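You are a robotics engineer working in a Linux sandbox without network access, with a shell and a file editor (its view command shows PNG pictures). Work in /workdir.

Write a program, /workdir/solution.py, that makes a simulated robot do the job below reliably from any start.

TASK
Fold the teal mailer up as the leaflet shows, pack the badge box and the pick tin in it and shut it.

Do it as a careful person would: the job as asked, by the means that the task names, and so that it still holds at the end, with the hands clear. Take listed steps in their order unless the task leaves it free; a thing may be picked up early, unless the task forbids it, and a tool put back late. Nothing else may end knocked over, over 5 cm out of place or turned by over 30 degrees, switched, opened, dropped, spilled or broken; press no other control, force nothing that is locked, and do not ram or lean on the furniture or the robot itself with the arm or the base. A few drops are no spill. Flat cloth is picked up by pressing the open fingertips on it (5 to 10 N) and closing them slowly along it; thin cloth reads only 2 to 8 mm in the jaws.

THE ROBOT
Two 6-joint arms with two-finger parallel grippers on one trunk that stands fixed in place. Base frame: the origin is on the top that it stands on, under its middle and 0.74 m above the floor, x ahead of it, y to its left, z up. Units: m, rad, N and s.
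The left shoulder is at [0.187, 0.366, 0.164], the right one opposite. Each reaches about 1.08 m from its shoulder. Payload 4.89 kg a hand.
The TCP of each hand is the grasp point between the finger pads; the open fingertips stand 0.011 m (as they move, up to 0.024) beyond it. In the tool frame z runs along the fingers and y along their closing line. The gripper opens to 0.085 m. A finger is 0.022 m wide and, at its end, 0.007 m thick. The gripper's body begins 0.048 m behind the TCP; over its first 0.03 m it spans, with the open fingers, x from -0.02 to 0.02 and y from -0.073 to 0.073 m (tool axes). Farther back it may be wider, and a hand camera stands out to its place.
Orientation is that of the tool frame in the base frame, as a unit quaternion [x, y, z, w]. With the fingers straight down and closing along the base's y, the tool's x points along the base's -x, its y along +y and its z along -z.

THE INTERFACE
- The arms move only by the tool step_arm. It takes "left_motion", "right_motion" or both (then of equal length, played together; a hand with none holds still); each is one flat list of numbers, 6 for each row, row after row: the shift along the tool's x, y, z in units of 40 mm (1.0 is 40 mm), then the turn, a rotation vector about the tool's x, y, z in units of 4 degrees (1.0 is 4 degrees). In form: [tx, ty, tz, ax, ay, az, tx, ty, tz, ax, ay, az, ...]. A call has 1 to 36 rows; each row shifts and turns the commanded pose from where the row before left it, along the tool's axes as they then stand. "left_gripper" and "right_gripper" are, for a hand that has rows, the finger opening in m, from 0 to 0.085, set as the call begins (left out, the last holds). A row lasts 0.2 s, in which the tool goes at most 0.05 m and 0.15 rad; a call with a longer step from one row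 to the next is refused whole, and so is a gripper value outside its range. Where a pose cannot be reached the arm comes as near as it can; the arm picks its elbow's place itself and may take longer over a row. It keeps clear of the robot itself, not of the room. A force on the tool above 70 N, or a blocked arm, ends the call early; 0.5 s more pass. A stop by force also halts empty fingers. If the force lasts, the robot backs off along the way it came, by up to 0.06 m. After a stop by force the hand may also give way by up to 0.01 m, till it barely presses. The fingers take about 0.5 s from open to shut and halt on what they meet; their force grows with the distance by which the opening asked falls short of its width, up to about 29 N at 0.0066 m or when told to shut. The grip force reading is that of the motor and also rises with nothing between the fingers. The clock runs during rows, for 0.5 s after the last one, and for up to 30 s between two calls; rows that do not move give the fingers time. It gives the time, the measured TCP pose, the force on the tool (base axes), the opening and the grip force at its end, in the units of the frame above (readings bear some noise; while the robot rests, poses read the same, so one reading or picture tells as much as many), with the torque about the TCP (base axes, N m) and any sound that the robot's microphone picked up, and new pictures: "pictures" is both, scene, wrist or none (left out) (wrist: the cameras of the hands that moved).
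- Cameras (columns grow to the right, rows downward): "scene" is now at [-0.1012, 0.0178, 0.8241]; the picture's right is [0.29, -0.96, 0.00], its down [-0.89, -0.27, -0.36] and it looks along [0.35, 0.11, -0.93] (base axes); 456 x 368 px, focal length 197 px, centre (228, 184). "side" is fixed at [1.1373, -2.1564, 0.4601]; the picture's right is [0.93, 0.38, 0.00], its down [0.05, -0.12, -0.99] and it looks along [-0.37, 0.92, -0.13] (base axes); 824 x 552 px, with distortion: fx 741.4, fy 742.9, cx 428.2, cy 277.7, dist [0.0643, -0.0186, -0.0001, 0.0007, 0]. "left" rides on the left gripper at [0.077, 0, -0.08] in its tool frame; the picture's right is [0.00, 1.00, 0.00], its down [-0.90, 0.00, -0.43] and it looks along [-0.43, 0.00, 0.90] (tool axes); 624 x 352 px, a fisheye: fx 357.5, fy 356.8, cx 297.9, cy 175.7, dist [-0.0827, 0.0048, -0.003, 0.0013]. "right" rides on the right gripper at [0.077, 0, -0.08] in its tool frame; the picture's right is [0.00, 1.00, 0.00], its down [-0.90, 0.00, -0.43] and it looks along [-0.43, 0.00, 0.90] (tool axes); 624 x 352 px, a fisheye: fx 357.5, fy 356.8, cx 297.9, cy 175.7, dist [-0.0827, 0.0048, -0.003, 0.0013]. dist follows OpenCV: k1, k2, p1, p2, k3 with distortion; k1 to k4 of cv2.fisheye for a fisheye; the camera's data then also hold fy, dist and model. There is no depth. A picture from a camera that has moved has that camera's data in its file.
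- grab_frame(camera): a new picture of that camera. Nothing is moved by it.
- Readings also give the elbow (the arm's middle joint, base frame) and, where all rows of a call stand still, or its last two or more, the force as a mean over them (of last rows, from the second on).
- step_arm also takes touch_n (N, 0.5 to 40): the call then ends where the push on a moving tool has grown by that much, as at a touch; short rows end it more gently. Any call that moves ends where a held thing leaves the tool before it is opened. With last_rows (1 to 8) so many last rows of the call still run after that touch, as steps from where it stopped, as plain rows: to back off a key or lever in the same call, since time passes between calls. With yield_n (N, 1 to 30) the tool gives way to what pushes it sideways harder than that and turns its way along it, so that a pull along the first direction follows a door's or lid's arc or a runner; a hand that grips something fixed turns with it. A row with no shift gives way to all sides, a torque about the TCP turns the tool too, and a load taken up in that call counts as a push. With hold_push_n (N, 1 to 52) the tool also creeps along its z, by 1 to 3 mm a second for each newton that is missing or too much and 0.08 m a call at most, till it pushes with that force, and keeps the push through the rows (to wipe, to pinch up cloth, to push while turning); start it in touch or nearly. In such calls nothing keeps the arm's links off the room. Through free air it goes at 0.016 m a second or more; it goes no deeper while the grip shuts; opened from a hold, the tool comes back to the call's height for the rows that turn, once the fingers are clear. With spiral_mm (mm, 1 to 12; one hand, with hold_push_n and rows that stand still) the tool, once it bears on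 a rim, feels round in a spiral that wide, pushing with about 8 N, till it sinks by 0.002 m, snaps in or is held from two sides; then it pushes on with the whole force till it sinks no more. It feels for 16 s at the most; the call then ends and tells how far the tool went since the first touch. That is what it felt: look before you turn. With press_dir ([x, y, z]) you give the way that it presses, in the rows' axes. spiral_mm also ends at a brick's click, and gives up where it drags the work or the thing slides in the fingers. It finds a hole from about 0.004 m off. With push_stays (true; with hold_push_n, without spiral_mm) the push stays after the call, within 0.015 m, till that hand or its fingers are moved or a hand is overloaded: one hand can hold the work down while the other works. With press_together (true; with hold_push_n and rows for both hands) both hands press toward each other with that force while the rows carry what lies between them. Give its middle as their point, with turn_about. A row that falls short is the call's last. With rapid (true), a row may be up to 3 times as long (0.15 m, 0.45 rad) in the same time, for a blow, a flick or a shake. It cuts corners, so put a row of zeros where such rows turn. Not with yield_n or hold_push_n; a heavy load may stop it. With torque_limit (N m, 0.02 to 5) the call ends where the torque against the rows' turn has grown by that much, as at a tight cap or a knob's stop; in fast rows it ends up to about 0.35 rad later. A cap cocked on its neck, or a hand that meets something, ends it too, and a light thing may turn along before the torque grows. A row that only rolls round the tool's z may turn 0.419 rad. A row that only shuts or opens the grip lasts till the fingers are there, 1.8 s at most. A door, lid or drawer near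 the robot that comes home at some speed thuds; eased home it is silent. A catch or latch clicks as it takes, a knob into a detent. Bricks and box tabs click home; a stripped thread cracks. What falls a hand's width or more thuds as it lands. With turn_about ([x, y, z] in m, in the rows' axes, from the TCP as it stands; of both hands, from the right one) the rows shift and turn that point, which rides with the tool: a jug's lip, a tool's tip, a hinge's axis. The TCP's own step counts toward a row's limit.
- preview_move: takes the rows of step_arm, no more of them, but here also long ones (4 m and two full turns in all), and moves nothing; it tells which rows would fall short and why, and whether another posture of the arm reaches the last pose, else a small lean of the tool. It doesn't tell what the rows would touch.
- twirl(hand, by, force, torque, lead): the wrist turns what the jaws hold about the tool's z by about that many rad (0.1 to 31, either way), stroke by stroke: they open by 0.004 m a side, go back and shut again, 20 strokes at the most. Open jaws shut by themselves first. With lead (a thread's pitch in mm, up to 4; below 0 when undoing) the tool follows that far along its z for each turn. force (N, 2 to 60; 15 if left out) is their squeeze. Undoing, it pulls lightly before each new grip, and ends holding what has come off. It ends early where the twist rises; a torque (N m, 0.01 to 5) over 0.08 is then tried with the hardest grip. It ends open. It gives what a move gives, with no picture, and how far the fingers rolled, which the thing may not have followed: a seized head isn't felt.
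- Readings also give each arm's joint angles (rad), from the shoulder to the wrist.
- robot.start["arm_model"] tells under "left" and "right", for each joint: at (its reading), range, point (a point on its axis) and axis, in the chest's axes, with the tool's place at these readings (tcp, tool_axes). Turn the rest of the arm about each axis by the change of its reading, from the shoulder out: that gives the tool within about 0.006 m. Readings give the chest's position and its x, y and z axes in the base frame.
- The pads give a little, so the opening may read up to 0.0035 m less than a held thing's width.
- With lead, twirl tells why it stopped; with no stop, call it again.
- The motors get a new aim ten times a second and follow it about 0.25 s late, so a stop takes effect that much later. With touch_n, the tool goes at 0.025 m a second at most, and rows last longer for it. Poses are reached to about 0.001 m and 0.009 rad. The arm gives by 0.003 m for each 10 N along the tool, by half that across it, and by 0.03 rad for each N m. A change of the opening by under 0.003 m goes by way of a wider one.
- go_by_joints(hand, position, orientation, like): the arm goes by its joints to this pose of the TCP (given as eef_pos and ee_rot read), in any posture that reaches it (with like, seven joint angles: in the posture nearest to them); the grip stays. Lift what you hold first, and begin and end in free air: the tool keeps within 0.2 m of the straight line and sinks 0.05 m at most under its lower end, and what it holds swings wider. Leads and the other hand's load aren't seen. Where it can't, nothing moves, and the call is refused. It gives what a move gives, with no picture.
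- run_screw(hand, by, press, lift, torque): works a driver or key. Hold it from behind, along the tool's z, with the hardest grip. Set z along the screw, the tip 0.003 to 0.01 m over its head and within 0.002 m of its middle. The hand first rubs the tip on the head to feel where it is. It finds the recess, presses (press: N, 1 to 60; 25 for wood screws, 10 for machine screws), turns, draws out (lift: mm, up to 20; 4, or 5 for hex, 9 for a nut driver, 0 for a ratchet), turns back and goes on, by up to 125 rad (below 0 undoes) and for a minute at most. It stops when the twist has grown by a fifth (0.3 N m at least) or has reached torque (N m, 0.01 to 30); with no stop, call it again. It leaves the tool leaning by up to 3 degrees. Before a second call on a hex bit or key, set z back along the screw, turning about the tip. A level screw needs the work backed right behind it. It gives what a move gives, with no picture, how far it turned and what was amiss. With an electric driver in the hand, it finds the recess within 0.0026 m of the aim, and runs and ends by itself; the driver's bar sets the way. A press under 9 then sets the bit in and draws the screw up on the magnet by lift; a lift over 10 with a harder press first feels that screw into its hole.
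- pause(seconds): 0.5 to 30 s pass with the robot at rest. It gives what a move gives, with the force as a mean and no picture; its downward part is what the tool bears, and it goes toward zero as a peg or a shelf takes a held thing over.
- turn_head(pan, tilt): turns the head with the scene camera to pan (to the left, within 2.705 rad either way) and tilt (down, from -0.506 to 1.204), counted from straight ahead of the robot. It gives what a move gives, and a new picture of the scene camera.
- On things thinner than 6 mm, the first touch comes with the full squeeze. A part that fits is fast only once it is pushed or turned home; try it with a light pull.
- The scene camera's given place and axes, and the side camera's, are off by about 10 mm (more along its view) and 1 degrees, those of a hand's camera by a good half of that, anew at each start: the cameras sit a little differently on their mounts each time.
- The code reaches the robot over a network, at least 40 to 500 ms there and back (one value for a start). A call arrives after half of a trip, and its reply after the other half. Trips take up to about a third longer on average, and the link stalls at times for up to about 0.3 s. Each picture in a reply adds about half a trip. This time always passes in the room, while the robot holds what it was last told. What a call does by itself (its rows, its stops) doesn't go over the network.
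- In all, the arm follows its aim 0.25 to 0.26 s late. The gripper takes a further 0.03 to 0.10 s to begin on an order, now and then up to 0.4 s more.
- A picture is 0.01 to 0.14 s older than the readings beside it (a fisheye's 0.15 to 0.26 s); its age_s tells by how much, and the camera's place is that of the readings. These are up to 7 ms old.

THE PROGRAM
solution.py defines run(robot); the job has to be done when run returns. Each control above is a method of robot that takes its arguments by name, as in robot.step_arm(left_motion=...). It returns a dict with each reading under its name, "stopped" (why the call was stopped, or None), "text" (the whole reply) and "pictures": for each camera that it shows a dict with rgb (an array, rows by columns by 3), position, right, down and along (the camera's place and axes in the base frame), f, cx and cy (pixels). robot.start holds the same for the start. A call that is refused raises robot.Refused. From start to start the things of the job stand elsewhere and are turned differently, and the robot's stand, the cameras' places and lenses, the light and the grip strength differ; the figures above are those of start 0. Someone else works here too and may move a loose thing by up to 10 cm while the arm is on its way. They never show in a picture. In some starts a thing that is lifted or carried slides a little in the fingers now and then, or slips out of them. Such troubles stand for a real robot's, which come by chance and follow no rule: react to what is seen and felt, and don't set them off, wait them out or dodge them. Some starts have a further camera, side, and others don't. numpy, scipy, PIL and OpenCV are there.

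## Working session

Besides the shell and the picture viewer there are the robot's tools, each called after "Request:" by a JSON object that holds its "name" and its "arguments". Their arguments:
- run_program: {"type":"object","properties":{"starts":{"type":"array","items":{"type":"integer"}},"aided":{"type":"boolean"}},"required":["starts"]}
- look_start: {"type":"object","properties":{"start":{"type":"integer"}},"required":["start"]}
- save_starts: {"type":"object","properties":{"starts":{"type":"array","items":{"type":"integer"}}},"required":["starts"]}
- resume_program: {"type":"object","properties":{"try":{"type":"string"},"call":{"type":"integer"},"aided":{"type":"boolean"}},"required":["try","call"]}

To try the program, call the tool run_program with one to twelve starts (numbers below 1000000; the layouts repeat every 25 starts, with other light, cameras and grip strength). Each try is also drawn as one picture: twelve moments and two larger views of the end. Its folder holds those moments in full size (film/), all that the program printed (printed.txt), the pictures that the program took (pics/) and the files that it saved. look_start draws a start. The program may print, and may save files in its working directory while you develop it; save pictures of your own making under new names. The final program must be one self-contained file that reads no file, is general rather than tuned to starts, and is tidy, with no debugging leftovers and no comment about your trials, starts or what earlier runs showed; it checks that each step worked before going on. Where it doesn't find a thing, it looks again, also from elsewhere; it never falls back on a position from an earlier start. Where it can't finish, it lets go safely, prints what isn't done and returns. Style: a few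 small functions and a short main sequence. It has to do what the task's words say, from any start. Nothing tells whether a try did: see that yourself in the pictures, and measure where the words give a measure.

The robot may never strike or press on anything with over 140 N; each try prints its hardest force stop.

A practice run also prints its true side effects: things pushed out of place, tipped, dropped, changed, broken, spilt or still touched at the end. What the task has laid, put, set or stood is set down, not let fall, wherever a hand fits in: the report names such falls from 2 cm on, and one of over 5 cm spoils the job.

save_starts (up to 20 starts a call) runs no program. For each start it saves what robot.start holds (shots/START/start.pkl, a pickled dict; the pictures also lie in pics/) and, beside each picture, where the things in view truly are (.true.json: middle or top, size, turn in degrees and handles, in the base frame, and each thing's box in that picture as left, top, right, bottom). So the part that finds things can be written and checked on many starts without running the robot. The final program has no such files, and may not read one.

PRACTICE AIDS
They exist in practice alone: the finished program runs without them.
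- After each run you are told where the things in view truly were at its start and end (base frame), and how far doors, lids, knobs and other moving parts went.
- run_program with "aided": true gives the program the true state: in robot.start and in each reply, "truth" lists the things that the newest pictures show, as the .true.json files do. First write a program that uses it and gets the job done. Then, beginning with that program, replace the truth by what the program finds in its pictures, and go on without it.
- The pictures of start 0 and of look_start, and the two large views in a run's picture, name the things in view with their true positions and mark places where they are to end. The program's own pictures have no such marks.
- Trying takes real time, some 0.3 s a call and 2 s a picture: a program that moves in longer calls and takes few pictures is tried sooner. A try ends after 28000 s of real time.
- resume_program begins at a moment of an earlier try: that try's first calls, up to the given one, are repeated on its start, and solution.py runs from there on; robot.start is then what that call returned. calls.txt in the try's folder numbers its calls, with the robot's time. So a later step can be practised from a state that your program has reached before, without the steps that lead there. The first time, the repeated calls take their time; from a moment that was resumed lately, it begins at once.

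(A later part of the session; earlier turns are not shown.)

```bash
cd /workdir; cat eyes.py table.py plan.py
```

```text
CAMERA, GAZE = np.array([0.077, 0, -0.08]), unit([-0.43, 0, 0.9])


def viewpoint(target, azimuth, lean, distance):
    """The pose in which a hand's camera looks at a point from a side."""
    side = heading(X, azimuth, Y)
    R = attitude(side, lean * side)
    return target - R @ (distance * GAZE + CAMERA), R


class View:
    """A hand camera's picture. fix corrects the camera's place (mm) and axes (degrees); links hide parts of it."""

    def __init__(self, picture, fix, links, radii):
        self.picture, self.fix = picture, fix
        self.rgb = cv2.GaussianBlur(picture["rgb"].astype(np.float32), (0, 0), 0.7)
        red, green, blue = cv2.split(self.rgb)
        self.teal = np.clip((green - red - np.maximum(0, blue - green)) / (green + 10), -0.2, 0.7)
        hidden, (eye, axes) = np.zeros(red.shape, np.uint8), self.camera()
        for (a, b), radius in zip(links, radii):
            line = np.linspace(a, b, int(np.linalg.norm(b - a) / radius * 3) + 2)
            for pixel, way in zip(self.project(line), line - eye):
                if way @ axes[:, 2] > max(radius, 0.4 * np.linalg.norm(way)):
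                    size = picture["f"] * (radius + 0.004) / np.linalg.norm(way)
                    cv2.circle(hidden, np.int32(pixel).tolist(), int(1.1 * size) + 2, 1, -1)
        self.open = np.float32(1 - hidden)

    def camera(self):
        axes = np.column_stack([self.picture[key] for key in ("right", "down", "along")])
        return self.picture["position"] + axes @ self.fix[:3] / 1000, axes @ turned(self.fix[3:], 1)

    def project(self, points):
        lens, (eye, axes) = self.picture, self.camera()
        q = (points - eye) @ axes
        off = np.hypot(q[..., :1], q[..., 1:2]) + 1e-12
        angle = np.minimum(np.arctan2(off, q[..., 2:]), 1.25)
        scale = angle * np.polyval([*lens["dist"][3::-1], 1], angle ** 2) / off
        return q[..., :2] * scale * [lens["f"], lens["fy"]] + [lens["cx"], lens["cy"]]

    def sees(self, pixels):
        return read(self.open, pixels) > 0.99


def read(image, pixels):
    """Values of an image at any array of pixel places."""
    channels = image[None] if image.ndim == 2 else np.moveaxis(image, -1, 0)
    values = [ndimage.map_coordinates(c, [pixels[..., 1], pixels[..., 0]], order=1) for c in channels]
    return values[0] if image.ndim == 2 else np.stack(values, -1)


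def chart():
    """A map of the flat blank with each panel's number, in half millimetres, and points along the panels' edges."""
    numbers, edges = np.full((1200, 1200), -1, np.int16), []
    for number, (*_, outline) in enumerate(PANELS.values()):
        corners = np.array(outline, np.float32)
        cv2.fillPoly(numbers, [np.int32(corners[:, ::-1] * 32 + 9600)], number, shift=4)
        for a, b in zip(corners, np.roll(corners, -1, 0)):
            count = int(np.linalg.norm(b - a) / 7 + 0.5)
            out = np.sign(cv2.contourArea(corners, True)) * unit([b[1] - a[1], a[0] - b[0]])
            edges += [(number, *(a + (b - a) * (i + 0.5) / count), *out) for i in range(count)]
    edges = np.array(edges)
    beyond = np.int32((edges[:, 1:3] + 0.9 * edges[:, 3:]) * 2 + 600.5)
    return numbers, np.int32(edges[:, 0]), edges[:, 1:3], edges[:, 3:], numbers[tuple(beyond.T)] < 0


NUMBERS, EDGE_PANEL, EDGE_POINT, EDGE_OUT, EDGE_CUT = chart()


class Shape:
    """The mailer as it lies and is folded, for comparing with pictures."""

    def __init__(self, frame, angles):
        self.frame, self.angles = frame, angles
        R, t = (np.array(v) for v in zip(*placed(angles).values()))
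        self.R, self.t = frame.R @ R, frame.point(t)

    def faces(self, eye):
        """The origins of those faces of the panels that are turned to the eye."""
        return self.t + 0.0015 * self.R[:, :, 2] * np.sign(dot(eye - self.t, self.R[:, :, 2]))[:, None]

    def edges(self, eye):
        return self.faces(eye)[EDGE_PANEL] + np.einsum("nij,nj->ni", self.R[EDGE_PANEL, :, :2], EDGE_POINT) / 1000

    def depths(self, eye, points):
        """How far from the eye the ray to each point meets each panel."""
        start = np.einsum("pi,pij->pj", eye - self.faces(eye), self.R)[:, None]
        rays = unit(points - eye) @ self.R
        far = -start[..., 2] / (rays[..., 2] + 1e-12)
        cell = np.int32(np.clip((start + far[..., None] * rays)[..., :2] * 2000 + 600.5, 0, 1199))
        return np.where((NUMBERS[cell[..., 0], cell[..., 1]] == np.arange(len(PANELS))[:, None]) & (far > 0), far, 9)

    def outline(self, view):
        """The edge points at which teal should end in a view: their numbers, pixels and outward directions."""
        eye, R = view.camera()[0], self.R[EDGE_PANEL, :, :2]
        points, out = self.edges(eye), np.einsum("nij,nj->ni", R, EDGE_OUT)
        ray, far = unit(points - eye), np.linalg.norm(points - eye, axis=1)
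        side = unit(np.cross(ray, np.einsum("nij,nj->ni", R, EDGE_OUT[:, ::-1] * [-1, 1])))
        pixel = far / view.picture["f"]
        side *= (pixel * np.sign(dot(side, out)))[:, None]
        within, beyond = self.depths(eye, points - 2.5 * side), self.depths(eye, points + 2 * side).min(0)
        cut_shows = EDGE_CUT & (-0.003 * dot(ray, out) > 1.5 * pixel) & (beyond > far)
        pixels = view.project(points)
        shown = np.flatnonzero((within.argmin(0) == EDGE_PANEL) & (within.min(0) < 9)
                               & ((beyond == 9) | cut_shows) & view.sees(pixels))
        return shown, pixels[shown], unit(view.project(points + side) - pixels + 1e-9)[shown]

    def matches(self, view, reach):
        """For each outline point, how many pixels further out teal really ends, and how clearly (0 to 1)."""
        shown, pixels, out = self.outline(view)
        steps = np.arange(-reach - 1.5, reach + 1.6, 0.5)
        line = pixels[:, None] + steps[:, None] * out[:, None]
        teal = read(view.teal, line)
        drop = np.maximum(teal[:, :-6] - teal[:, 6:], 0) * (teal[:, :-6] > 0.2) * view.sees(line[:, 6:])
        best = (drop * (1 - 0.5 * (steps[3:-3] / reach) ** 2)).argmax(1)
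        weight = drop ** 3 * (abs(np.arange(drop.shape[1]) - best[:, None]) <= 4) + 1e-12
        offset = weight @ steps[3:-3] / weight.sum(1)
        clear = np.clip((drop[np.arange(len(best)), best] - 0.12) / 0.18, 0, 1)
        return shown, pixels + offset[:, None] * out, out, clear

    def agreement(self, views):
        """For each outline point in the views, whether teal ends there."""
        return np.concatenate([self.matches(view, 1.5)[3] for view in views])

    def score(self, views):
        return (self.agreement(views) - 0.5).sum()

    def refined(self, views, creases=(), fix=np.zeros(0), reaches=(12, 8, 5, 3, 3, 2)):
        """The nearest shape whose edges lie on those in the views; a camera's fix is adjusted in place."""
        def shape(x):
            fix[:] = x[3 + len(creases):]
            return Shape(Frame(x[0] / 1000, x[1] / 1000, x[2]), self.angles | dict(zip(creases, x[3:])))

        def misses(x):
            new = shape(x)
            return np.concatenate([dot(view.project(new.edges(view.camera()[0])[shown]) - goal, out)
                                   for view, (shown, goal, out, _) in zip(views, found)])

        x = np.r_[self.frame.origin[:2] * 1000, self.frame.yaw, [self.angles.get(name, 0) for name in creases], fix]
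        prior = np.r_[x[:len(x) - len(fix)], 0 * fix]
        firm = np.r_[[30] * 3, [4] * len(creases), ([3] * 3 + [0.3] * 3)[:len(fix)]] ** -2.0
        for reach in reaches:
            found = [shape(x).matches(view, reach) for view in views]
            clear, miss, step = np.concatenate([f[3] for f in found]), misses(x), 0 * x
            slope = np.column_stack([misses(x + d) - miss for d in np.eye(len(x)) * 0.02]) / 0.02
            for spread in np.linspace(reach / 2, max(reach / 4, 0.7), 5):
                weighted = slope.T * clear / (1 + ((miss + slope @ step) / spread) ** 2) ** 2
                step = -np.linalg.solve(weighted @ slope + np.diag(firm), weighted @ miss + firm * (x - prior))
            x = x + step
        return shape(x)

    def scanned(self, views, crease, values):
        return max((Shape(self.frame, self.angles | {crease: a}) for a in values), key=lambda new: new.score(views))

    def sought(self, views, shifts, turns):
        """The shape moved to where it covers most teal, among so many shifts (m) and turns (degrees)."""
        points, best = surface(self.angles)[::2], (-np.inf, None)
        middle = self.frame.point(points.mean(0) * [1, 1, 0])
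        shifts = np.array(list(itertools.product(shifts, shifts, [0])))
        images = [cv2.GaussianBlur((np.float32(view.teal > 0.25) - 0.5) * view.open, (0, 0), 3) for view in views]
        for yaw in self.frame.yaw + turns:
            spun = Frame(0, 0, yaw).point(points)
            origins = middle - spun.mean(0) * [1, 1, 0] + shifts
            cover = sum(read(image, view.project(spun + origins[:, None])).sum(1) for view, image in zip(views, images))
            if cover.max() > best[0]:
                best = cover.max(), Frame(*origins[cover.argmax(), :2], yaw)
        return Shape(best[1], self.angles)
CELL, CORNER = 0.01, np.array([-0.4, -1.0, 0])
GRID = CORNER + CELL * np.moveaxis(np.mgrid[:140, :200, :1], 0, -1)[:, :, 0]
WOOD = (0.18, 0.31)
ITEMS = {"badge box": (92, 50, 17), "pick tin": (75, 46, 16)}


def tint(rgb):
    """Colour without brightness: how much redder than green, and greener than blue."""
    return -np.diff(np.log(rgb + 8), axis=-1)


def cells(points):
    index = np.int32(np.clip((points - CORNER) / CELL + 0.5, 0, np.array([*GRID.shape[:2], 1]) - 1))
    return index[..., 0], index[..., 1]


def votes(views, images, points):
    """For each point, the sum of what the views show there."""
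    return sum(read(image, view.project(points)) for view, image in zip(views, images))


def table_masks(views):
    """For the views of one camera, where they show bare wood, and where paper (1) or something else (-1)."""
    tints = [tint(view.rgb) for view in views]
    near = np.vstack([t[::4, ::4][(abs(t[::4, ::4] - WOOD) < 0.12).all(-1)] for t in tints])
    wood, bare, paper = np.median(near, 0), [], []
    for view, off in zip(views, tints - wood):
        bare.append(view.open * (abs(off) < [0.08, 0.12]).all(-1))
        pale = ((off < [-0.04, -0.13]) & (off > [-0.3, -0.45])).all(-1) & (view.rgb[..., 1] > 40)
        pale = cv2.morphologyEx(np.uint8(pale), cv2.MORPH_OPEN, np.ones((5, 5)))
        pale = cv2.morphologyEx(pale, cv2.MORPH_CLOSE, np.ones((35, 35)))
        drawn = cv2.blur(np.float32(pale & (view.teal > 0.04)) * view.open, (71, 71)) > 0.04
        worth = np.select([bare[-1] > 0, drawn & (view.rgb[..., 1] > 40), pale > 0], [-1, 1, 0.1], -0.7)
        paper.append(cv2.GaussianBlur(view.open * worth, (0, 0), 2))
    return bare, paper


def tent(along, across):
    """Points on the leaflet, which stands like a tent (mm)."""
    x, y = np.mgrid[-210:210:along * 1j, -1:1:across * 1j].reshape(2, -1)
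    return np.column_stack([x, np.interp(y, (-1, 0, 1), (-88, 40, 96)), 265 * (1 - abs(y))])


def leaflet_in(views, paper, centres):
    """Where the leaflet covers most paper in the views, given places where it may stand; or None."""
    small, points = [image[::4, ::4] for image in paper], tent(7, 7)

    def cover(place):
        outlines = [cv2.convexHull(np.int32(view.project(Frame(*place).point(points)) * 4)) for view in views]
        return sum(image[cv2.fillConvexPoly(np.zeros(image.shape, np.uint8), outline, 1, shift=4) > 0].sum()
                   for image, outline in zip(small, outlines))

    def climbed(place):
        for size in (1, 1, 1, 1, 0.5, 0.5, 0.5, 0.25, 0.25, 0.12):
            for step in np.diag([0.02, 0.02, 8]) * size:
                place = max((place, place + step, place - step), key=cover)
        return place

    if not len(centres):
        return None
    fits = lambda yaw: votes(views, paper, Frame(0, 0, yaw).point(points * 0.93) + centres[:, None]).sum(1)
    starts = sorted((np.r_[centres[fits(yaw).argmax(), :2], yaw] for yaw in range(0, 360, 15)), key=cover)
    best = max(map(climbed, starts[-4:]), key=cover)
    return Frame(*best) if cover(best) > 400 else None


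class Table:
    """The table top as both hands' views show it: its extent, the leaflet, and what else covers it."""

    def __init__(self, left, right):
        views, (bare, paper) = left + right, (a + b for a, b in zip(table_masks(left), table_masks(right)))
        wood = ndimage.binary_opening(votes(views, bare, GRID) > 0.5, iterations=2)
        card = votes(views, [view.open * (view.teal > 0.2) for view in views], GRID) > 0.1
        labels, _ = ndimage.label(ndimage.binary_closing(wood | card, iterations=2))
        corners = cv2.findNonZero(np.uint8(wood & (labels == np.bincount(labels[wood]).argmax())))
        top = cv2.fillConvexPoly(np.zeros(wood.shape, np.uint8), cv2.convexHull(corners), 1) > 0
        self.inset = ndimage.distance_transform_edt(top) * CELL
        likely = top & (votes(views, paper, GRID + 0.13 * UP) > 0.1)
        self.leaflet = leaflet_in(views, paper, GRID[::3, ::3][likely[::3, ::3]])
        self.tall = self.leaflet.point(tent(13, 15)) if self.leaflet else np.zeros((0, 3))
        seen = votes(views, [view.open for view in views], GRID) > 0.9
        self.covered = ndimage.binary_opening((self.inset > 0.025) & seen & ~wood & ~card, iterations=2)

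    def clutter(self, items):
        """Points on everything but the mailer, given where the items now lie."""
        points = [self.tall, GRID[::2, ::2][self.covered[::2, ::2]] + 0.03 * UP]
        for name, frame in items.items():
            length, width, height = ITEMS[name]
            points.append(frame.point(np.mgrid[-0.5:0.5:5j, -0.5:0.5:3j, 1:2].reshape(3, -1).T * [length, width, height]))
        return np.vstack(points)


def item_in(view, name, table, centre, radius, floor=0):
    """Where an item lies, within a radius of a point, on something so many mm high; None unless it shows whole."""
    length, width, height = ITEMS[name]
    step, count = radius / 150, 150
    offsets = np.moveaxis(np.mgrid[-count:count + 1, -count:count + 1, :1], 0, -1)[:, :, 0]
    points = centre * [1, 1, 0] + offsets * step + UP * (floor + 0.7 * height) / 1000
    pixels = view.project(points)
    red, yellow = np.moveaxis(tint(read(view.rgb, pixels)), -1, 0)
    colour = (yellow > 0.65) & (red < 0.4) if name == "badge box" else (red > 0.62) & (yellow > -0.12)
    colour = ndimage.binary_closing(colour & (table.inset[cells(points)] > 0), iterations=int(0.005 / step) + 1)
    labels, _ = ndimage.label(colour)
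    for number in 1 + np.flatnonzero(np.bincount(labels.ravel())[1:] * step ** 2 > 0.4e-6 * length * width):
        (row, column), size, angle = cv2.minAreaRect(np.float32(np.argwhere(labels == number)))
        extra = np.sort(size)[::-1] * step * 1000 - [length, width]
        if (extra > -8).all() and (extra < 22).all() and view.sees(pixels[ndimage.binary_dilation(labels == number)]).all():
            return Frame(*centre[:2] + (np.array([row, column]) - count) * step, angle + 90 * (size[0] < size[1]))
    return None
def recipes():
    """For each step, the moves that can do it and the angles that it should leave the creases at."""
    either = lambda move: [partial(move, side=side) for side in (1, -1)]
    book = {"tuck": ([tuck_move], {"tuck": 47}),
            "back": ([back_move], {"back": 87, "lid": 3, "tuck": 12}),
            "front": (either(front_move), {"front": 87}),
            "pack": ([partial(place_move, width=50, tilt=0, floor=3)], {}),
            "bend": (either(bend_move), {"tuck": 60}),
            "shut": (either(shut_move), {"lid": 92, "tuck": 88})}
    for side in (1, -1):
        ears = {f"{wall} ear{mark(side)}": wall for wall in ("front", "back")}
        for ear, wall in ears.items():
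            book[ear] = [partial(ear_move, wall=wall, side=side)], {ear: 86}
        square = dict.fromkeys([name + mark(side) for name in WALL] + list(ears), 90)
        book["wall" + mark(side)] = [partial(wall_move, side=side)], square | {"front": 87, "back": 87}
        book["wing" + mark(side)] = [partial(wing_move, side=side)], {"wing" + mark(side): 97}
    return book


RECIPES = recipes()


def pending(angles, unpacked):
    """The steps that may come next, in the leaflet's order."""
    under = lambda least, *names: [name for name in names if angles[name] < least]
    ears = [f"{wall} ear{m}" for wall in ("back", "front") for m in "+-" if angles["outer" + m] < 40]
    return (under(28, "back") and under(25, "tuck") or under(58, "back") or under(58, "front") or under(74, *ears)
            or ["wall" + mark(side) for side in (1, -1) if not locked(angles, side)]
            or ["pack"] * bool(unpacked)
            or under(82, "lid") and (under(88, "wing+", "wing-") or ["bend"] * (angles["tuck"] < 42) or ["shut"]))


class Planner:
    """Finds where the mailer has to lie for the next steps, and how to get it there."""

    def __init__(self, arms, table, items, frame, angles):
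        self.arms, self.table, self.items, self.frame, self.angles = arms, table, items, frame, angles
        self.clutter, self.points, self.moves = table.clutter(items), surface(angles), {}
        taken = np.any([np.linalg.norm((GRID - arm.base)[..., :2], axis=-1) < 0.075 for arm in arms.values()], 0)
        taken[cells(self.clutter)] = True
        self.space = ndimage.distance_transform_edt(~taken) * CELL
        self.flat = angles["back"] < 28
        self.footing = [(x, y, 0) for x in (-80, 80) for y in (-50, 50)]

    def leeway(self, frame, lift=0.0):
        """Room around the mailer at a place; flat card passes under the head post unless it is to be lifted."""
        points = frame.point(self.points)
        post = clear_of(POST, POST_RADII, points[points[:, 2] + lift > 0.008] + lift * UP * (points[:, 2:] < 0.008))
        held = [(-137, -20, 0), (137, -20, 0), (0, 150, 0)] * (self.angles["front"] < 58 and lift > 0)
        inset = self.table.inset[cells(frame.point(self.footing + held))].min()
        return min(self.space[cells(points)].min() - 0.015, post + 0.005, inset - 0.025)

    def prospects(self, frame, need):
        """The steps that could follow one another with the mailer at a place, each with its move and room."""
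        angles, done, tried = self.angles, {}, set()
        while self.leeway(frame, 0.06) >= need - 0.008:
            steps = [step for step in pending(angles, self.items and "pack" not in done) if step not in tried]
            if not steps:
                break
            makers, gives = RECIPES[steps[0]]
            key = steps[0], frozenset(done)
            self.moves[key] = self.moves.get(key) or [make(angles) for make in makers]
            tried.add(steps[0])
            for move in self.moves[key]:
                room = move.cast(self.arms, frame, self.clutter)[0]
                if room > need:
                    angles, done[steps[0]] = angles | gives, (move, room)
                    tried = {step for step in tried if not step.startswith("wall")}
                    break
        return done if angles["front"] >= 58 or not self.flat else {}

    def trip(self, goal):
        """A move that takes the mailer to a place, or None."""
        turn, least = (goal.yaw - self.frame.yaw + 180) % 360 - 180, min(0, self.leeway(self.frame) - 0.002)
        for path in (between(self.frame, goal, by) for by in (turn, turn - 360 * np.sign(turn))):
            if min(self.leeway(place) for place in path) >= least:
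                move = slide_move(self.frame, path) if self.flat else shift_move(self.frame, path, self.angles)
                if move.cast(self.arms, self.frame, self.clutter)[0] > 0.003:
                    return move
        return None

    def relocation(self, random):
        """A place from which the work can go on furthest, and the move that takes the mailer there."""
        here, worth = np.r_[self.frame.origin[:2], self.frame.yaw], {}

        def weigh(place):
            steps, way = self.prospects(Frame(*place), 0.005), (place - here) / [0.1, 0.1, 60]
            if steps:
                rooms = [min(room, 0.02) for _, room in steps.values()] + [min(self.leeway(Frame(*place), 0.06), 0.02)]
                worth[tuple(place)] = len(steps) + 15 * sum(rooms) - 0.3 * np.linalg.norm(way)

        for spread in (0.6, 1, 1.5, 2):
            places = here + random.uniform(-1, 1, (6000, 3)) * np.minimum(spread * np.array([0.14, 0.14, 120]), 180)
            for place in itertools.islice((p for p in places if self.leeway(Frame(*p), 0.06) > 0), 160):
                weigh(place)
            for size in np.repeat([1, 0.6, 0.3], 20) if worth else []:
                best = sorted(worth, key=worth.get)[-3:]
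                weigh(best[random.integers(len(best))] + size * random.normal(0, [0.025, 0.025, 10]))
            for place in sorted(worth, key=worth.get, reverse=True)[:60]:
                move = self.trip(Frame(*place))
                if move:
                    return Frame(*place), move
                del worth[place]
        raise Stuck("there is no place for the mailer where the arms can work on it")
```

```bash
cd /workdir; cat job.py dev.py lab.py vt.py mock.py layouts.py solution.py
```

```text
class Job(Rig):
    """The robot, and what it knows of the mailer and of the things around it."""

    def __init__(self, robot, model):
        super().__init__(robot, model)
        self.frame, self.angles, self.clutter = None, {}, np.zeros((0, 3))

    def way(self, stroke):
        p, R = stroke.tcp()
        return list(zip(self.frame.point(p * 1000), self.frame.R @ R))

    def go(self, goals):
        """Take the hands round the mailer and all else to their goals."""
        self.things = np.vstack([self.clutter, self.frame.point(surface(self.angles))])
        self.arrange(goals)

    def play(self, hand, stroke):
        how, way = dict(stroke.how), self.way(stroke)
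        settle, feel, dwell = how.pop("settle", False), how.pop("feel", False), how.pop("dwell", 0)
        if how.pop("relative", False):
            self.aim[hand] = way[0]
        if "press_dir" in how:
            how["press_dir"] = (how["press_dir"] @ stroke.poses[0][1]).tolist()
        why = self.follow(hand, way, stroke.gap, **how)
        if why and "held thing" in why:
            why = self.follow(hand, way[-1:], **how)
        if feel is not None and feel != bool(why):
            raise Stuck(f"the {hand} hand {why[:90] if why else 'felt nothing'}")
        if settle:
            self.settle(hand)
        for part in range(0, dwell, 30):
            self.last = self.robot.pause(seconds=min(dwell - part, 30))

    def perform(self, move, hands=HANDS):
        room, hand, plan, hold = move.cast(self.arms, self.frame, self.clutter, hands)
        if room < 0:
            raise Stuck("the arms have no room")
        other = HANDS[hand == "left"]
        goals = {hand: (self.way(plan[0])[0], plan[0].gap)}
        if hold:
            p, R = hold
            above = Stroke([(p - 40 * R[:, 2], R)], step=0.03)
            goals[other] = (self.way(above)[0], 0)
        self.go(goals)
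        if hold:
            self.play(other, Stroke([(p - 14 * R[:, 2], R), (p + 4 * UP, R)], step=0.03, settle=True))
            self.play(other, Stroke([(p + 4 * UP, R)] * 5, hold_push_n=42, push_stays=True, press_dir=-UP))
        for stroke in plan:
            self.play(hand, stroke)
        if hold:
            self.follow(other, self.way(above), step=0.03)
            self.aim[other] = self.pose(other)
        return hand
exec(open('/workdir/lab.py').read()); exec(open('/workdir/job.py').read())
TN={'front wall':'front','back wall':'back','lid':'lid','tuck flap':'tuck'}
for _w,_m in(('left','-'),('right','+')):
    for _a,_b in(('front ear','front ear'),('back ear','back ear'),('outer wall','outer'),('wall top','top'),('inner wall','inner'),('lid wing','wing')): TN[f'{_w} {_a}']=_b+_m
SH={n:{'front':'F','back':'B','front ear':'eF','back ear':'eB','outer':'o','top':'t','inner':'i','wing':'w'}.get(n.rstrip('+-'),n.rstrip('+-'))+n[len(n.rstrip('+-')):] for n in CREASES}
def angles(r): return {TN[t['name'][12:]]:t['now'] for t in r.get('truth',[]) if 'moves' in t and t['name'][12:] in TN}
def thing(r,n):
    for t in r.get('truth',[]):
        if t['name']==n: return t
def fit_truth(r,old=None):
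    A=[];B=[];ys=[]; PIV={'front':(0,-52.5),'back':(0,52.5),'outer-':(-83,0),'outer+':(83,0)}
    for t in r.get('truth',[]):
        n=TN.get(t['name'][12:]) if 'moves' in t else None
        if t['name']=='teal mailer': A.append((0,0));B.append(t['centre'][:2]); ys.append((t['yaw'],0.7))
        elif n in PIV: A.append(PIV[n]);B.append(t['pivot'][:2])
        if n in('outer+','outer-'): ys.append((np.degrees(np.arctan2(t['axis'][1],t['axis'][0]))+(90 if n=='outer+' else -90),1.5))
    if not ys: return old
    A=np.array(A)/1000;B=np.array(B); a=A-A.mean(0); q=B-B.mean(0)
    if len(A)>2: ys.append((np.degrees(np.arctan2((a[:,0]*q[:,1]-a[:,1]*q[:,0]).sum(),(a*q).sum())),1.))
    yaw=np.degrees(np.angle(sum(w*np.exp(1j*np.radians(y)) for y,w in ys)))
    return Frame(*(B.mean(0)-turned(UP,yaw)[:2,:2]@A.mean(0)),yaw)
def fv(v,k=0): return '('+' '.join(f'{x:.{k}f}' for x in v)+')'
class Ear:
    def __init__(s,r): s.r=r; s.seen=set(l.split(':')[0] for l in r.start['text'].split('\n'))
    def __getattr__(s,n):
        f=getattr(s.r,n)
        if n not in('step_arm','pause','go_by_joints'): return f
        def g(**k):
            r=f(**k)
            for l in r['text'].split('\n'):
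                if re.search('click|thud|sound|heard|crack|snap|microph',l,re.I) and not l.startswith('truth'): print('   SOUND',l[:120])
            return r
        return g
class D(Job):
    def __init__(s,robot,A=None,cams=('scene',)):
        robot=Ear(robot); Job.__init__(s,robot,_st['arm_model']); s.gap={h:g*(g>0.005) for h,g in s.gap.items()}; s.plan=[]; s.prev={}; s.A=dict(A or {}); s.t0=time.time(); s.verbose=True; s.cams=cams; s.n=0; s.look(); s.prev=dict(s.A)
    def snap(s,*cams):
        T={t['name']:t for t in s.last.get('truth',[])}
        for c in cams: T.update({t['name']:t for t in s.robot.grab_frame(camera=c)['truth']})
        s.last=dict(s.last,truth=list(T.values())); s.A.update(angles(s.last))
    def look(s):
        s.snap(*s.cams); s.frame=fit_truth(s.last,s.frame); s.angles=dict(s.A); s.prev=dict(s.A)
        print('M',fv(s.frame.origin[:2],3),round(s.frame.yaw,1),' '.join(f'{SH[k]}={v:.0f}' for k,v in sorted(s.A.items()) if abs(v)>1.5),f"t={s.last['time_s']:.0f}")
    def at(s,h):
        p,R=s.pose(h); return s.frame.local(p+R[:,2]*reach(s.last[h+'_finger_gap']))
    def show(s,tag,h):
        r=s.last; m=thing(r,'teal mailer'); s.A.update(angles(r))
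        ch={k:v for k,v in s.A.items() if abs(v-s.prev.get(k,0))>1.9}; s.prev.update(ch)
        mv=s.frame.local(np.array(m['centre']))[:2] if m else np.zeros(2); dy=(m['yaw']-s.frame.yaw+180)%360-180 if m else 0
        print(tag,h[0]+'!'*bool(r.get('stopped')),fv(s.at(h)),f"g{r[h+'_finger_gap']*1000:.0f}",'F'+fv(s.frame.R.T@s.force(h),s.dec),' '.join(f'{SH[k]}={v:.0f}' for k,v in sorted(ch.items())),(fv(mv)+f'{dy:.0f}/{m["tilt"]:.0f}') if m and (np.abs(mv).max()>1.5 or abs(dy)>1.5 or m['tilt']>0) else '',*([r['stopped'][:70]] if r.get('stopped') and 'as was asked' not in r['stopped'] else []))
    def go(s,goals):
        Job.go(s,goals); [s.sync(h) for h in goals]; s.wrist and s.snap(list(goals)[0]); A=angles(s.last); ch={k:v for k,v in A.items() if abs(v-s.prev.get(k,0))>3}
        if ch: print('  TRAVEL CHANGED',ch)
    SYNC=True; dec=0; wrist=False; shots=(); shotcams=('left','right')
    def sync(s,h):
        if not s.SYNC: return
        p,R=s.aim[h]
        try: s.last=s.robot.go_by_joints(hand=h,position=p.tolist(),orientation=Rotation.from_matrix(R).as_quat().tolist(),like=list(s.last[h+'_joint angles']))
        except s.robot.Refused as e: print('sync refused',str(e)[:100]); return
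        d=np.linalg.norm(s.pose(h)[0]-p)
        if d>0.0012: print('sync off',round(d*1000,1))
    def play(s,h,st):
        try:
            Job.play(s,h,st)
            if st.how.get('settle') and st.poses[-1][0][2]>2.5: s.sync(h)
        finally:
            s.n+=1
            if st in s.plan and s.plan.index(st) in s.shots:
                for c in s.shotcams: cv2.imwrite(f'shot{s.plan.index(st):02d}{c}.png',s.robot.grab_frame(camera=c)['pictures'][c]['rgb'][...,::-1])
                s.robot.grab_frame(camera='scene')
            if s.verbose and (not s.plan or st in s.plan or 'push_stays' in st.how): s.show(s.plan.index(st) if st in s.plan else 'H',h)
    def do(s,name,move,verbose=True,hands=HANDS):
        c=move.cast(s.arms,s.frame,s.clutter,hands); s.verbose=verbose; s.plan=c[2] or []
        print('==',name,round(c[0]*1000),c[1],c[2] and move.plans.index(c[2]),c[3] and (fv(c[3][0]),fv(-c[3][1][:2,2],2)))
        h=s.perform(move,hands); s.look(); return h
    def to(s,x,y,yaw,flat=True,turn=None):
        b=Frame(x,y,yaw); path=between(s.frame,b,(yaw-s.frame.yaw+180)%360-180 if turn is None else turn)
        s.do('move',slide_move(s.frame,path) if flat else shift_move(s.frame,path,s.angles),False)
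    def pack(s,name,width,floor):
        t=thing(s.last,name); m=s.frame.local(np.array(t['centre'])); u=heading(X,t['yaw']-s.frame.yaw,Y)
        opts=[(min(0.015,*(mv.cast(s.arms,s.frame,s.clutter,[h])[0] for mv in(pick_move(m,u,width,k),place_move(s.angles,width,k,floor)))),h,k) for k in(0,-22,22) for h in HANDS]
        _,h,k=max(opts,key=lambda o:o[0]); print(h,k)
        s.do('pick',pick_move(m,u,width,k),False,[h]); print('gap',s.last[h+'_finger_gap'],s.force(h)); s.do('place',place_move(s.angles,width,k,floor),True,[h])
        t=thing(s.last,name); t and print(name,fv(s.frame.local(np.array(t['centre']))),t['yaw']-s.frame.yaw,t['tilt'])
    def done(s): print('real',round(time.time()-s.t0),'sim',s.last['time_s'])
EARS={'front':72,'back':68,'lid':5,'tuck':6}|{w+' ear'+m:82 for w in('front','back') for m in'+-'}

import os,re
START=int((re.findall(r'start(\d+)',os.getcwd()) or [4])[0]); V=START//25
A43={'front':72,'back':72,'lid':6,'tuck':6,'front ear-':86,'back ear-':81}

A54={'front':79,'back':78,'lid':6,'tuck':6,'front ear-':88,'back ear-':88,'outer-':86,'top-':41,'inner-':66}
def seq(x,h,plan):
    x.plan=plan
    for st in plan: x.play(h,st)
import itertools, cv2, time, pickle
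from scipy import ndimage
from functools import partial
for _f in('kin','rig','model','moves','eyes','table','plan'): exec(open(f'/workdir/{_f}.py').read())
np.set_printoptions(precision=3,suppress=True,linewidth=200)
_st=pickle.load(open('/workdir/shots/4/start.pkl','rb'))
ARMS={h:Arm(_st['arm_model'][h],np.array(_st['chest position'])) for h in HANDS}
def stages():
    A={}; out={}
    out['tuck']=tuck_move(A); A=A|{'tuck':47}
    out['back']=back_move(A); A=A|{'back':86,'lid':0,'tuck':10}
    out['f+']=front_move(A,1); out['f-']=front_move(A,-1); A=A|{'front':86}
    for s in(1,-1):
        for w in('front','back'): out[f'e{w[0]}{s}']=ear_move(A,w,s); A=A|{w+' ear'+'+-'[s<0]:80}
    out['W-1']=wall_move(A,-1); out['W1']=wall_move(A,1); out['w1']=wall_move(A|{'outer-':90,'top-':90,'inner-':90},1)
    for s in(1,-1):
        if s<0: out[f'w{s}']=wall_move(A,s)
        m='+-'[s<0]; A=A|{'outer'+m:90,'top'+m:90,'inner'+m:90}
    for s in(1,-1): out[f'g{s}']=wing_move(A,s)
    A=A|{'wing+':95,'wing-':95}
    for s in(1,-1): out[f'b{s}']=bend_move(A,s)
    out['s']=shut_move(A|{'tuck':50}); out['p']=place_move(A,50,0,3)
    return out
def why(move,frame,plans=None):
    for h in HANDS:
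        for i,keys in enumerate(move.keys):
            if plans and i not in plans: continue
            p,R=(np.concatenate([k[j] for k in keys]) for j in(0,1)); A=ARMS[h]
            q=A.joints(frame.point(p*1000),frame.R@R); L=capsules(A,q,max(k[2] for k in keys))
            lim=np.minimum(q-A.range[:,0],A.range[:,1]-q)
            print(h,i,'nan',np.isnan(q).any(1).sum(),'lim',np.degrees(np.nanmin(lim,0)).round(),'roll',np.degrees([np.nanmin(q[:,5]),np.nanmax(q[:,5])]).round(),'post %.0f own %.0f'%(1000*np.nanmin(apart(L[:,2:],LINK_RADII[2:],POST,POST_RADII)),1000*np.nanmin(apart(L[:,6:],LINK_RADII[6:],L[:,:3],LINK_RADII[:3]))))
exec(open('/workdir/dev.py').read())
def mkview(s,fix):
    L=[capsules(ARMS[h],ARMS[h].joints(*s['pose'][h]),s['gap'][h]) for h in HANDS]; keep=[[i for i in range(13) if h!=s['hand'] or i not in(7,8,12)] for h in HANDS]
    return View(s['pic'],fix,np.vstack([l[k] for l,k in zip(L,keep)]+[POST]),np.r_[LINK_RADII[keep[0]],LINK_RADII[keep[1]],POST_RADII])
def draw(v,sh,k=1):
    im=(v.picture['rgb']*(0.55+0.45*v.open[...,None])).astype(np.uint8); im=cv2.resize(im,None,fx=k,fy=k)
    if sh is not None:
        n,px,out=sh.outline(v); c=sh.matches(v,1.5)[3]
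        for p,q in zip(px,c): cv2.circle(im,tuple(np.int32((p+0.5)*k).tolist()),1,(255,255,0) if q>0.5 else (255,0,0),-1)
    return im
# kinematic stand-in for the robot, to test planning offline
exec(open('/workdir/lab.py').read()); exec(open('/workdir/job.py').read())
class Mock:
    def __init__(s,n=4):
        s.start=pickle.load(open(f'/workdir/shots/{n}/start.pkl','rb')); s.r=dict(s.start); s.t=0
    def step_arm(s,**k):
        r=dict(s.r); r['stopped']=None
        for h in HANDS:
            if h+'_motion' not in k: continue
            p=np.array(r[h+'_eef_pos']); R=Rotation.from_quat(r[h+'_ee_rot']).as_matrix()
            rows=np.reshape(k[h+'_motion'],(-1,6))
            for row in rows: p=p+R@row[:3]*0.04; R=R@Rotation.from_rotvec(row[3:]*np.radians(4)).as_matrix()
            r[h+'_eef_pos']=p; r[h+'_ee_rot']=Rotation.from_matrix(R).as_quat(); r[h+'_finger_gap']=k[h+'_gripper']
            s.t+=0.2*len(rows)+0.6
        if k.get('touch_n')==3: r['stopped']='touch'
        s.r=r; return r
# approximate tables of the 25 layouts for offline planning
exec(open('/workdir/lab.py').read())
import json,glob,lib0
out={}
for n in range(25):
    st=pickle.load(open(f'shots/{n}/start.pkl','rb')); T={}
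    for f in glob.glob(f'shots/{n}/pics/*.true.json'):
        d=json.load(open(f)); d=d['things'] if isinstance(d,dict) and 'things' in d else d
        for t in d: T[t['name']]=t
    wood=np.zeros(GRID.shape[:2],bool)
    for c,p in st['pictures'].items():
        if c=='side': continue
        px=lib0.project(p,GRID); t=tint(cv2.GaussianBlur(p['rgb'].astype(np.float32),(0,0),1)); near=(abs(t-WOOD)<0.14).all(-1)
        if near.sum()<1500: continue
        m=np.float32((abs(t-np.median(t[near],0))<[0.07,0.1]).all(-1))
        wood|=(read(m,px)>0.5)&((GRID-p['position'])@np.array(p['along'])>0.05)
    wood=ndimage.binary_opening(wood,iterations=2)
    m=T.get('teal mailer'); out[n]=(wood,T)
    print(n,wood.sum(),{k:(v['centre'][:2],v.get('yaw')) for k,v in T.items() if 'moves' not in v and 'inside' not in k and 'cloth' not in k and 'towel' not in k})
pickle.dump(out,open('tmp/layouts.pkl','wb'))
ims=[cv2.resize(np.uint8(out[n][0][::-1,::-1])*200+30,None,fx=1.2,fy=1.2) for n in range(25)]
cv2.imwrite('tmp/s.png',np.vstack([np.hstack(ims[i:i+5]) for i in range(0,25,5)]))
exec(open('/workdir/dev.py').read())
CAMERA=np.array([0.077,0,-0.08]); GAZE=np.array([-0.4311,0,0.9023])
def viewpoint(target,azimuth,lean,distance):
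    side=heading(X,azimuth,Y); R=attitude(side,lean*side)
    return np.array(target)-R@(distance*GAZE+CAMERA),R
def run(robot):
    x=D(robot); x.SYNC=False; shots=[]
    def shoot(h,tag):
        x.last=x.robot.pause(seconds=0.5); r=x.robot.grab_frame(camera=h)
        shots.append(dict(tag=tag,hand=h,pic=r['pictures'][h],truth=r['truth'],pose={k:x.pose(k) for k in HANDS},gap=dict(x.gap)))
    for h in HANDS:
        p,R=x.aim[h]; x.follow(h,[(np.array([p[0],p[1],0.42]),R)],0.085)
    g=np.mgrid[-0.3:0.9:0.05,-0.9:0.9:0.05].reshape(2,-1).T
    x.things=np.c_[g,0*g[:,0]+0.27]; x.things=x.things[np.min([np.hypot(*(x.things-a.base)[:,:2].T) for a in x.arms.values()],0)>0.2]
    for h,s in(('left',1),('right',-1)):
        for (tx,ty,az) in((0.22,0.45,0),(0.22,0.10,30),(0.58,0.25,180)):
            try: x.arrange({h:(viewpoint((tx,ty*s,0),az*s,-10,0.62),0.085)}); shoot(h,'survey')
            except Stuck as e: print(h,tx,ty,e)
    T={t['name']:t for s in shots for t in s['truth']}
    x.frame=fit_truth({'truth':list(T.values())},x.frame)
    target=x.frame.point((0,30,0))
    for h in HANDS:
        o=HANDS[h=='left']; idle=capsules(x.arms[o],x.arms[o].joints(*aside(o)[-1]),0.085)
        opts=[]
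        for az in range(0,360,30):
            pose=viewpoint(target,az,-5,0.45); q=x.arms[h].joints(*pose)
            opts.append((az,round(1000*x.room(h,q[None],0.085,idle)[0]),pose))
        print(h,[o[:2] for o in opts])
        ok=[o for o in opts if o[1]>5]
        for az,_,pose in [ok[int(i)] for i in np.linspace(0,len(ok),4,endpoint=False)] if ok else []:
            try: x.arrange({h:(pose,0.085)}); shoot(h,'calib')
            except Stuck as e: print(h,az,e)
    pickle.dump(shots,open('shots.pkl','wb')); x.done()
```

```bash
cd /workdir; python -c "
import pickle,cv2,numpy as np
ims=[pickle.load(open(f'shots/{n}/start.pkl','rb'))['pictures']['scene']['rgb'] for n in (4,9,11,19,20,23)]
print([i.shape for i in ims]); ims=[cv2.resize(i,(456,368)) for i in ims]
cv2.imwrite('tmp/s.png',np.vstack([np.hstack(ims[:3]),np.hstack(ims[3:])])[...,::-1])
for n in range(25):
    s=pickle.load(open(f'shots/{n}/start.pkl','rb')); p=s['pictures']['scene']; print(n,p['rgb'].shape,round(p['f']),p.get('model'),p.get('dist'),np.round(s['left_eef_pos'],2),np.round(s['right_eef_pos'],2),np.round([s['left_joint angles'][0],s['right_joint angles'][0]],2),s['pictures']['left']['rgb'].shape,s['pictures']['left'].get('model'))
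"
```

```text
[(368, 456, 3), (368, 456, 3), (368, 456, 3), (368, 456, 3), (368, 456, 3), (368, 456, 3)]
0 (368, 456, 3) 197 None None [0.39 0.84 0.31] [ 0.54 -0.16  0.29] [-1.17  0.25] (352, 624, 3) fisheye
1 (368, 456, 3) 506 None None [0.2  0.76 0.25] [ 0.56 -0.05  0.25] [-1.55  0.43] (352, 624, 3) fisheye
2 (368, 456, 3) 506 None None [0.5  0.26 0.34] [ 0.54 -0.15  0.33] [0.05 0.26] (352, 624, 3) fisheye
3 (368, 456, 3) 506 None None [0.16 0.8  0.27] [0.47 0.03 0.32] [-1.67  0.6 ] (352, 624, 3) fisheye
4 (368, 456, 3) 194 None None [0.59 0.33 0.34] [ 0.61 -0.26  0.25] [-0.08  0.04] (352, 624, 3) fisheye
5 (368, 456, 3) 506 None None [0.18 0.78 0.26] [ 0.56 -0.    0.31] [-1.6   0.49] (352, 624, 3) fisheye
6 (368, 456, 3) 506 None None [0.19 0.78 0.25] [ 0.47 -0.    0.34] [-1.58  0.56] (352, 624, 3) fisheye
7 (368, 456, 3) 506 None None [0.27 0.72 0.3 ] [ 0.53 -0.19  0.27] [-1.35  0.19] (352, 624, 3) fisheye
8 (368, 456, 3) 506 None None [0.62 0.38 0.31] [ 0.55 -0.13  0.25] [-0.17  0.31] (352, 624, 3) fisheye
9 (368, 456, 3) 478 None None [0.55 0.11 0.29] [ 0.25 -0.74  0.28] [ 0.33 -1.4 ] (352, 624, 3) fisheye
10 (368, 456, 3) 206 None None [0.43 0.55 0.36] [ 0.24 -0.74  0.26] [-0.68 -1.44] (352, 624, 3) fisheye
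11 (368, 456, 3) 175 None None [ 0.47 -0.07  0.25] [ 0.29 -0.76  0.29] [ 0.66 -1.32] (352, 624, 3) fisheye
12 (368, 456, 3) 506 None None [0.43 0.79 0.32] [ 0.57 -0.18  0.3 ] [-1.04  0.19] (352, 624, 3) fisheye
13 (368, 456, 3) 506 None None [0.51 0.24 0.31] [ 0.41 -0.61  0.34] [ 0.1  -0.83] (352, 624, 3) fisheye
14 (368, 456, 3) 208 None None [0.6  0.1  0.24] [ 0.53 -0.37  0.26] [ 0.32 -0.18] (352, 624, 3) fisheye
15 (368, 456, 3) 220 None None [0.53 0.18 0.3 ] [ 0.58 -0.24  0.3 ] [0.22 0.09] (352, 624, 3) fisheye
16 (368, 456, 3) 506 None None [0.37 0.84 0.32] [ 0.54 -0.16  0.28] [-1.2   0.24] (352, 624, 3) fisheye
17 (368, 456, 3) 192 None None [0.39 0.6  0.34] [ 0.18 -0.77  0.28] [-0.86 -1.61] (352, 624, 3) fisheye
18 (368, 456, 3) 171 None None [ 0.55 -0.1   0.26] [ 0.21 -0.92  0.3 ] [ 0.62 -1.54] (352, 624, 3) fisheye
19 (368, 456, 3) 506 None None [0.5  0.26 0.29] [ 0.55 -0.11  0.27] [0.07 0.33] (352, 624, 3) fisheye
20 (368, 456, 3) 506 None None [0.64 0.06 0.26] [ 0.54 -0.36  0.24] [ 0.35 -0.15] (352, 624, 3) fisheye
21 (368, 456, 3) 506 None None [0.43 0.43 0.33] [0.47 0.01 0.29] [-0.4   0.58] (352, 624, 3) fisheye
22 (368, 456, 3) 506 None None [0.6  0.34 0.32] [ 0.55 -0.12  0.3 ] [-0.1   0.31] (352, 624, 3) fisheye
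23 (368, 456, 3) 506 None None [0.23 0.77 0.24] [ 0.56 -0.06  0.26] [-1.48  0.41] (352, 624, 3) fisheye
24 (368, 456, 3) 506 None None [0.5  0.36 0.3 ] [ 0.56 -0.07  0.3 ] [-0.17  0.39] (352, 624, 3) fisheye
```

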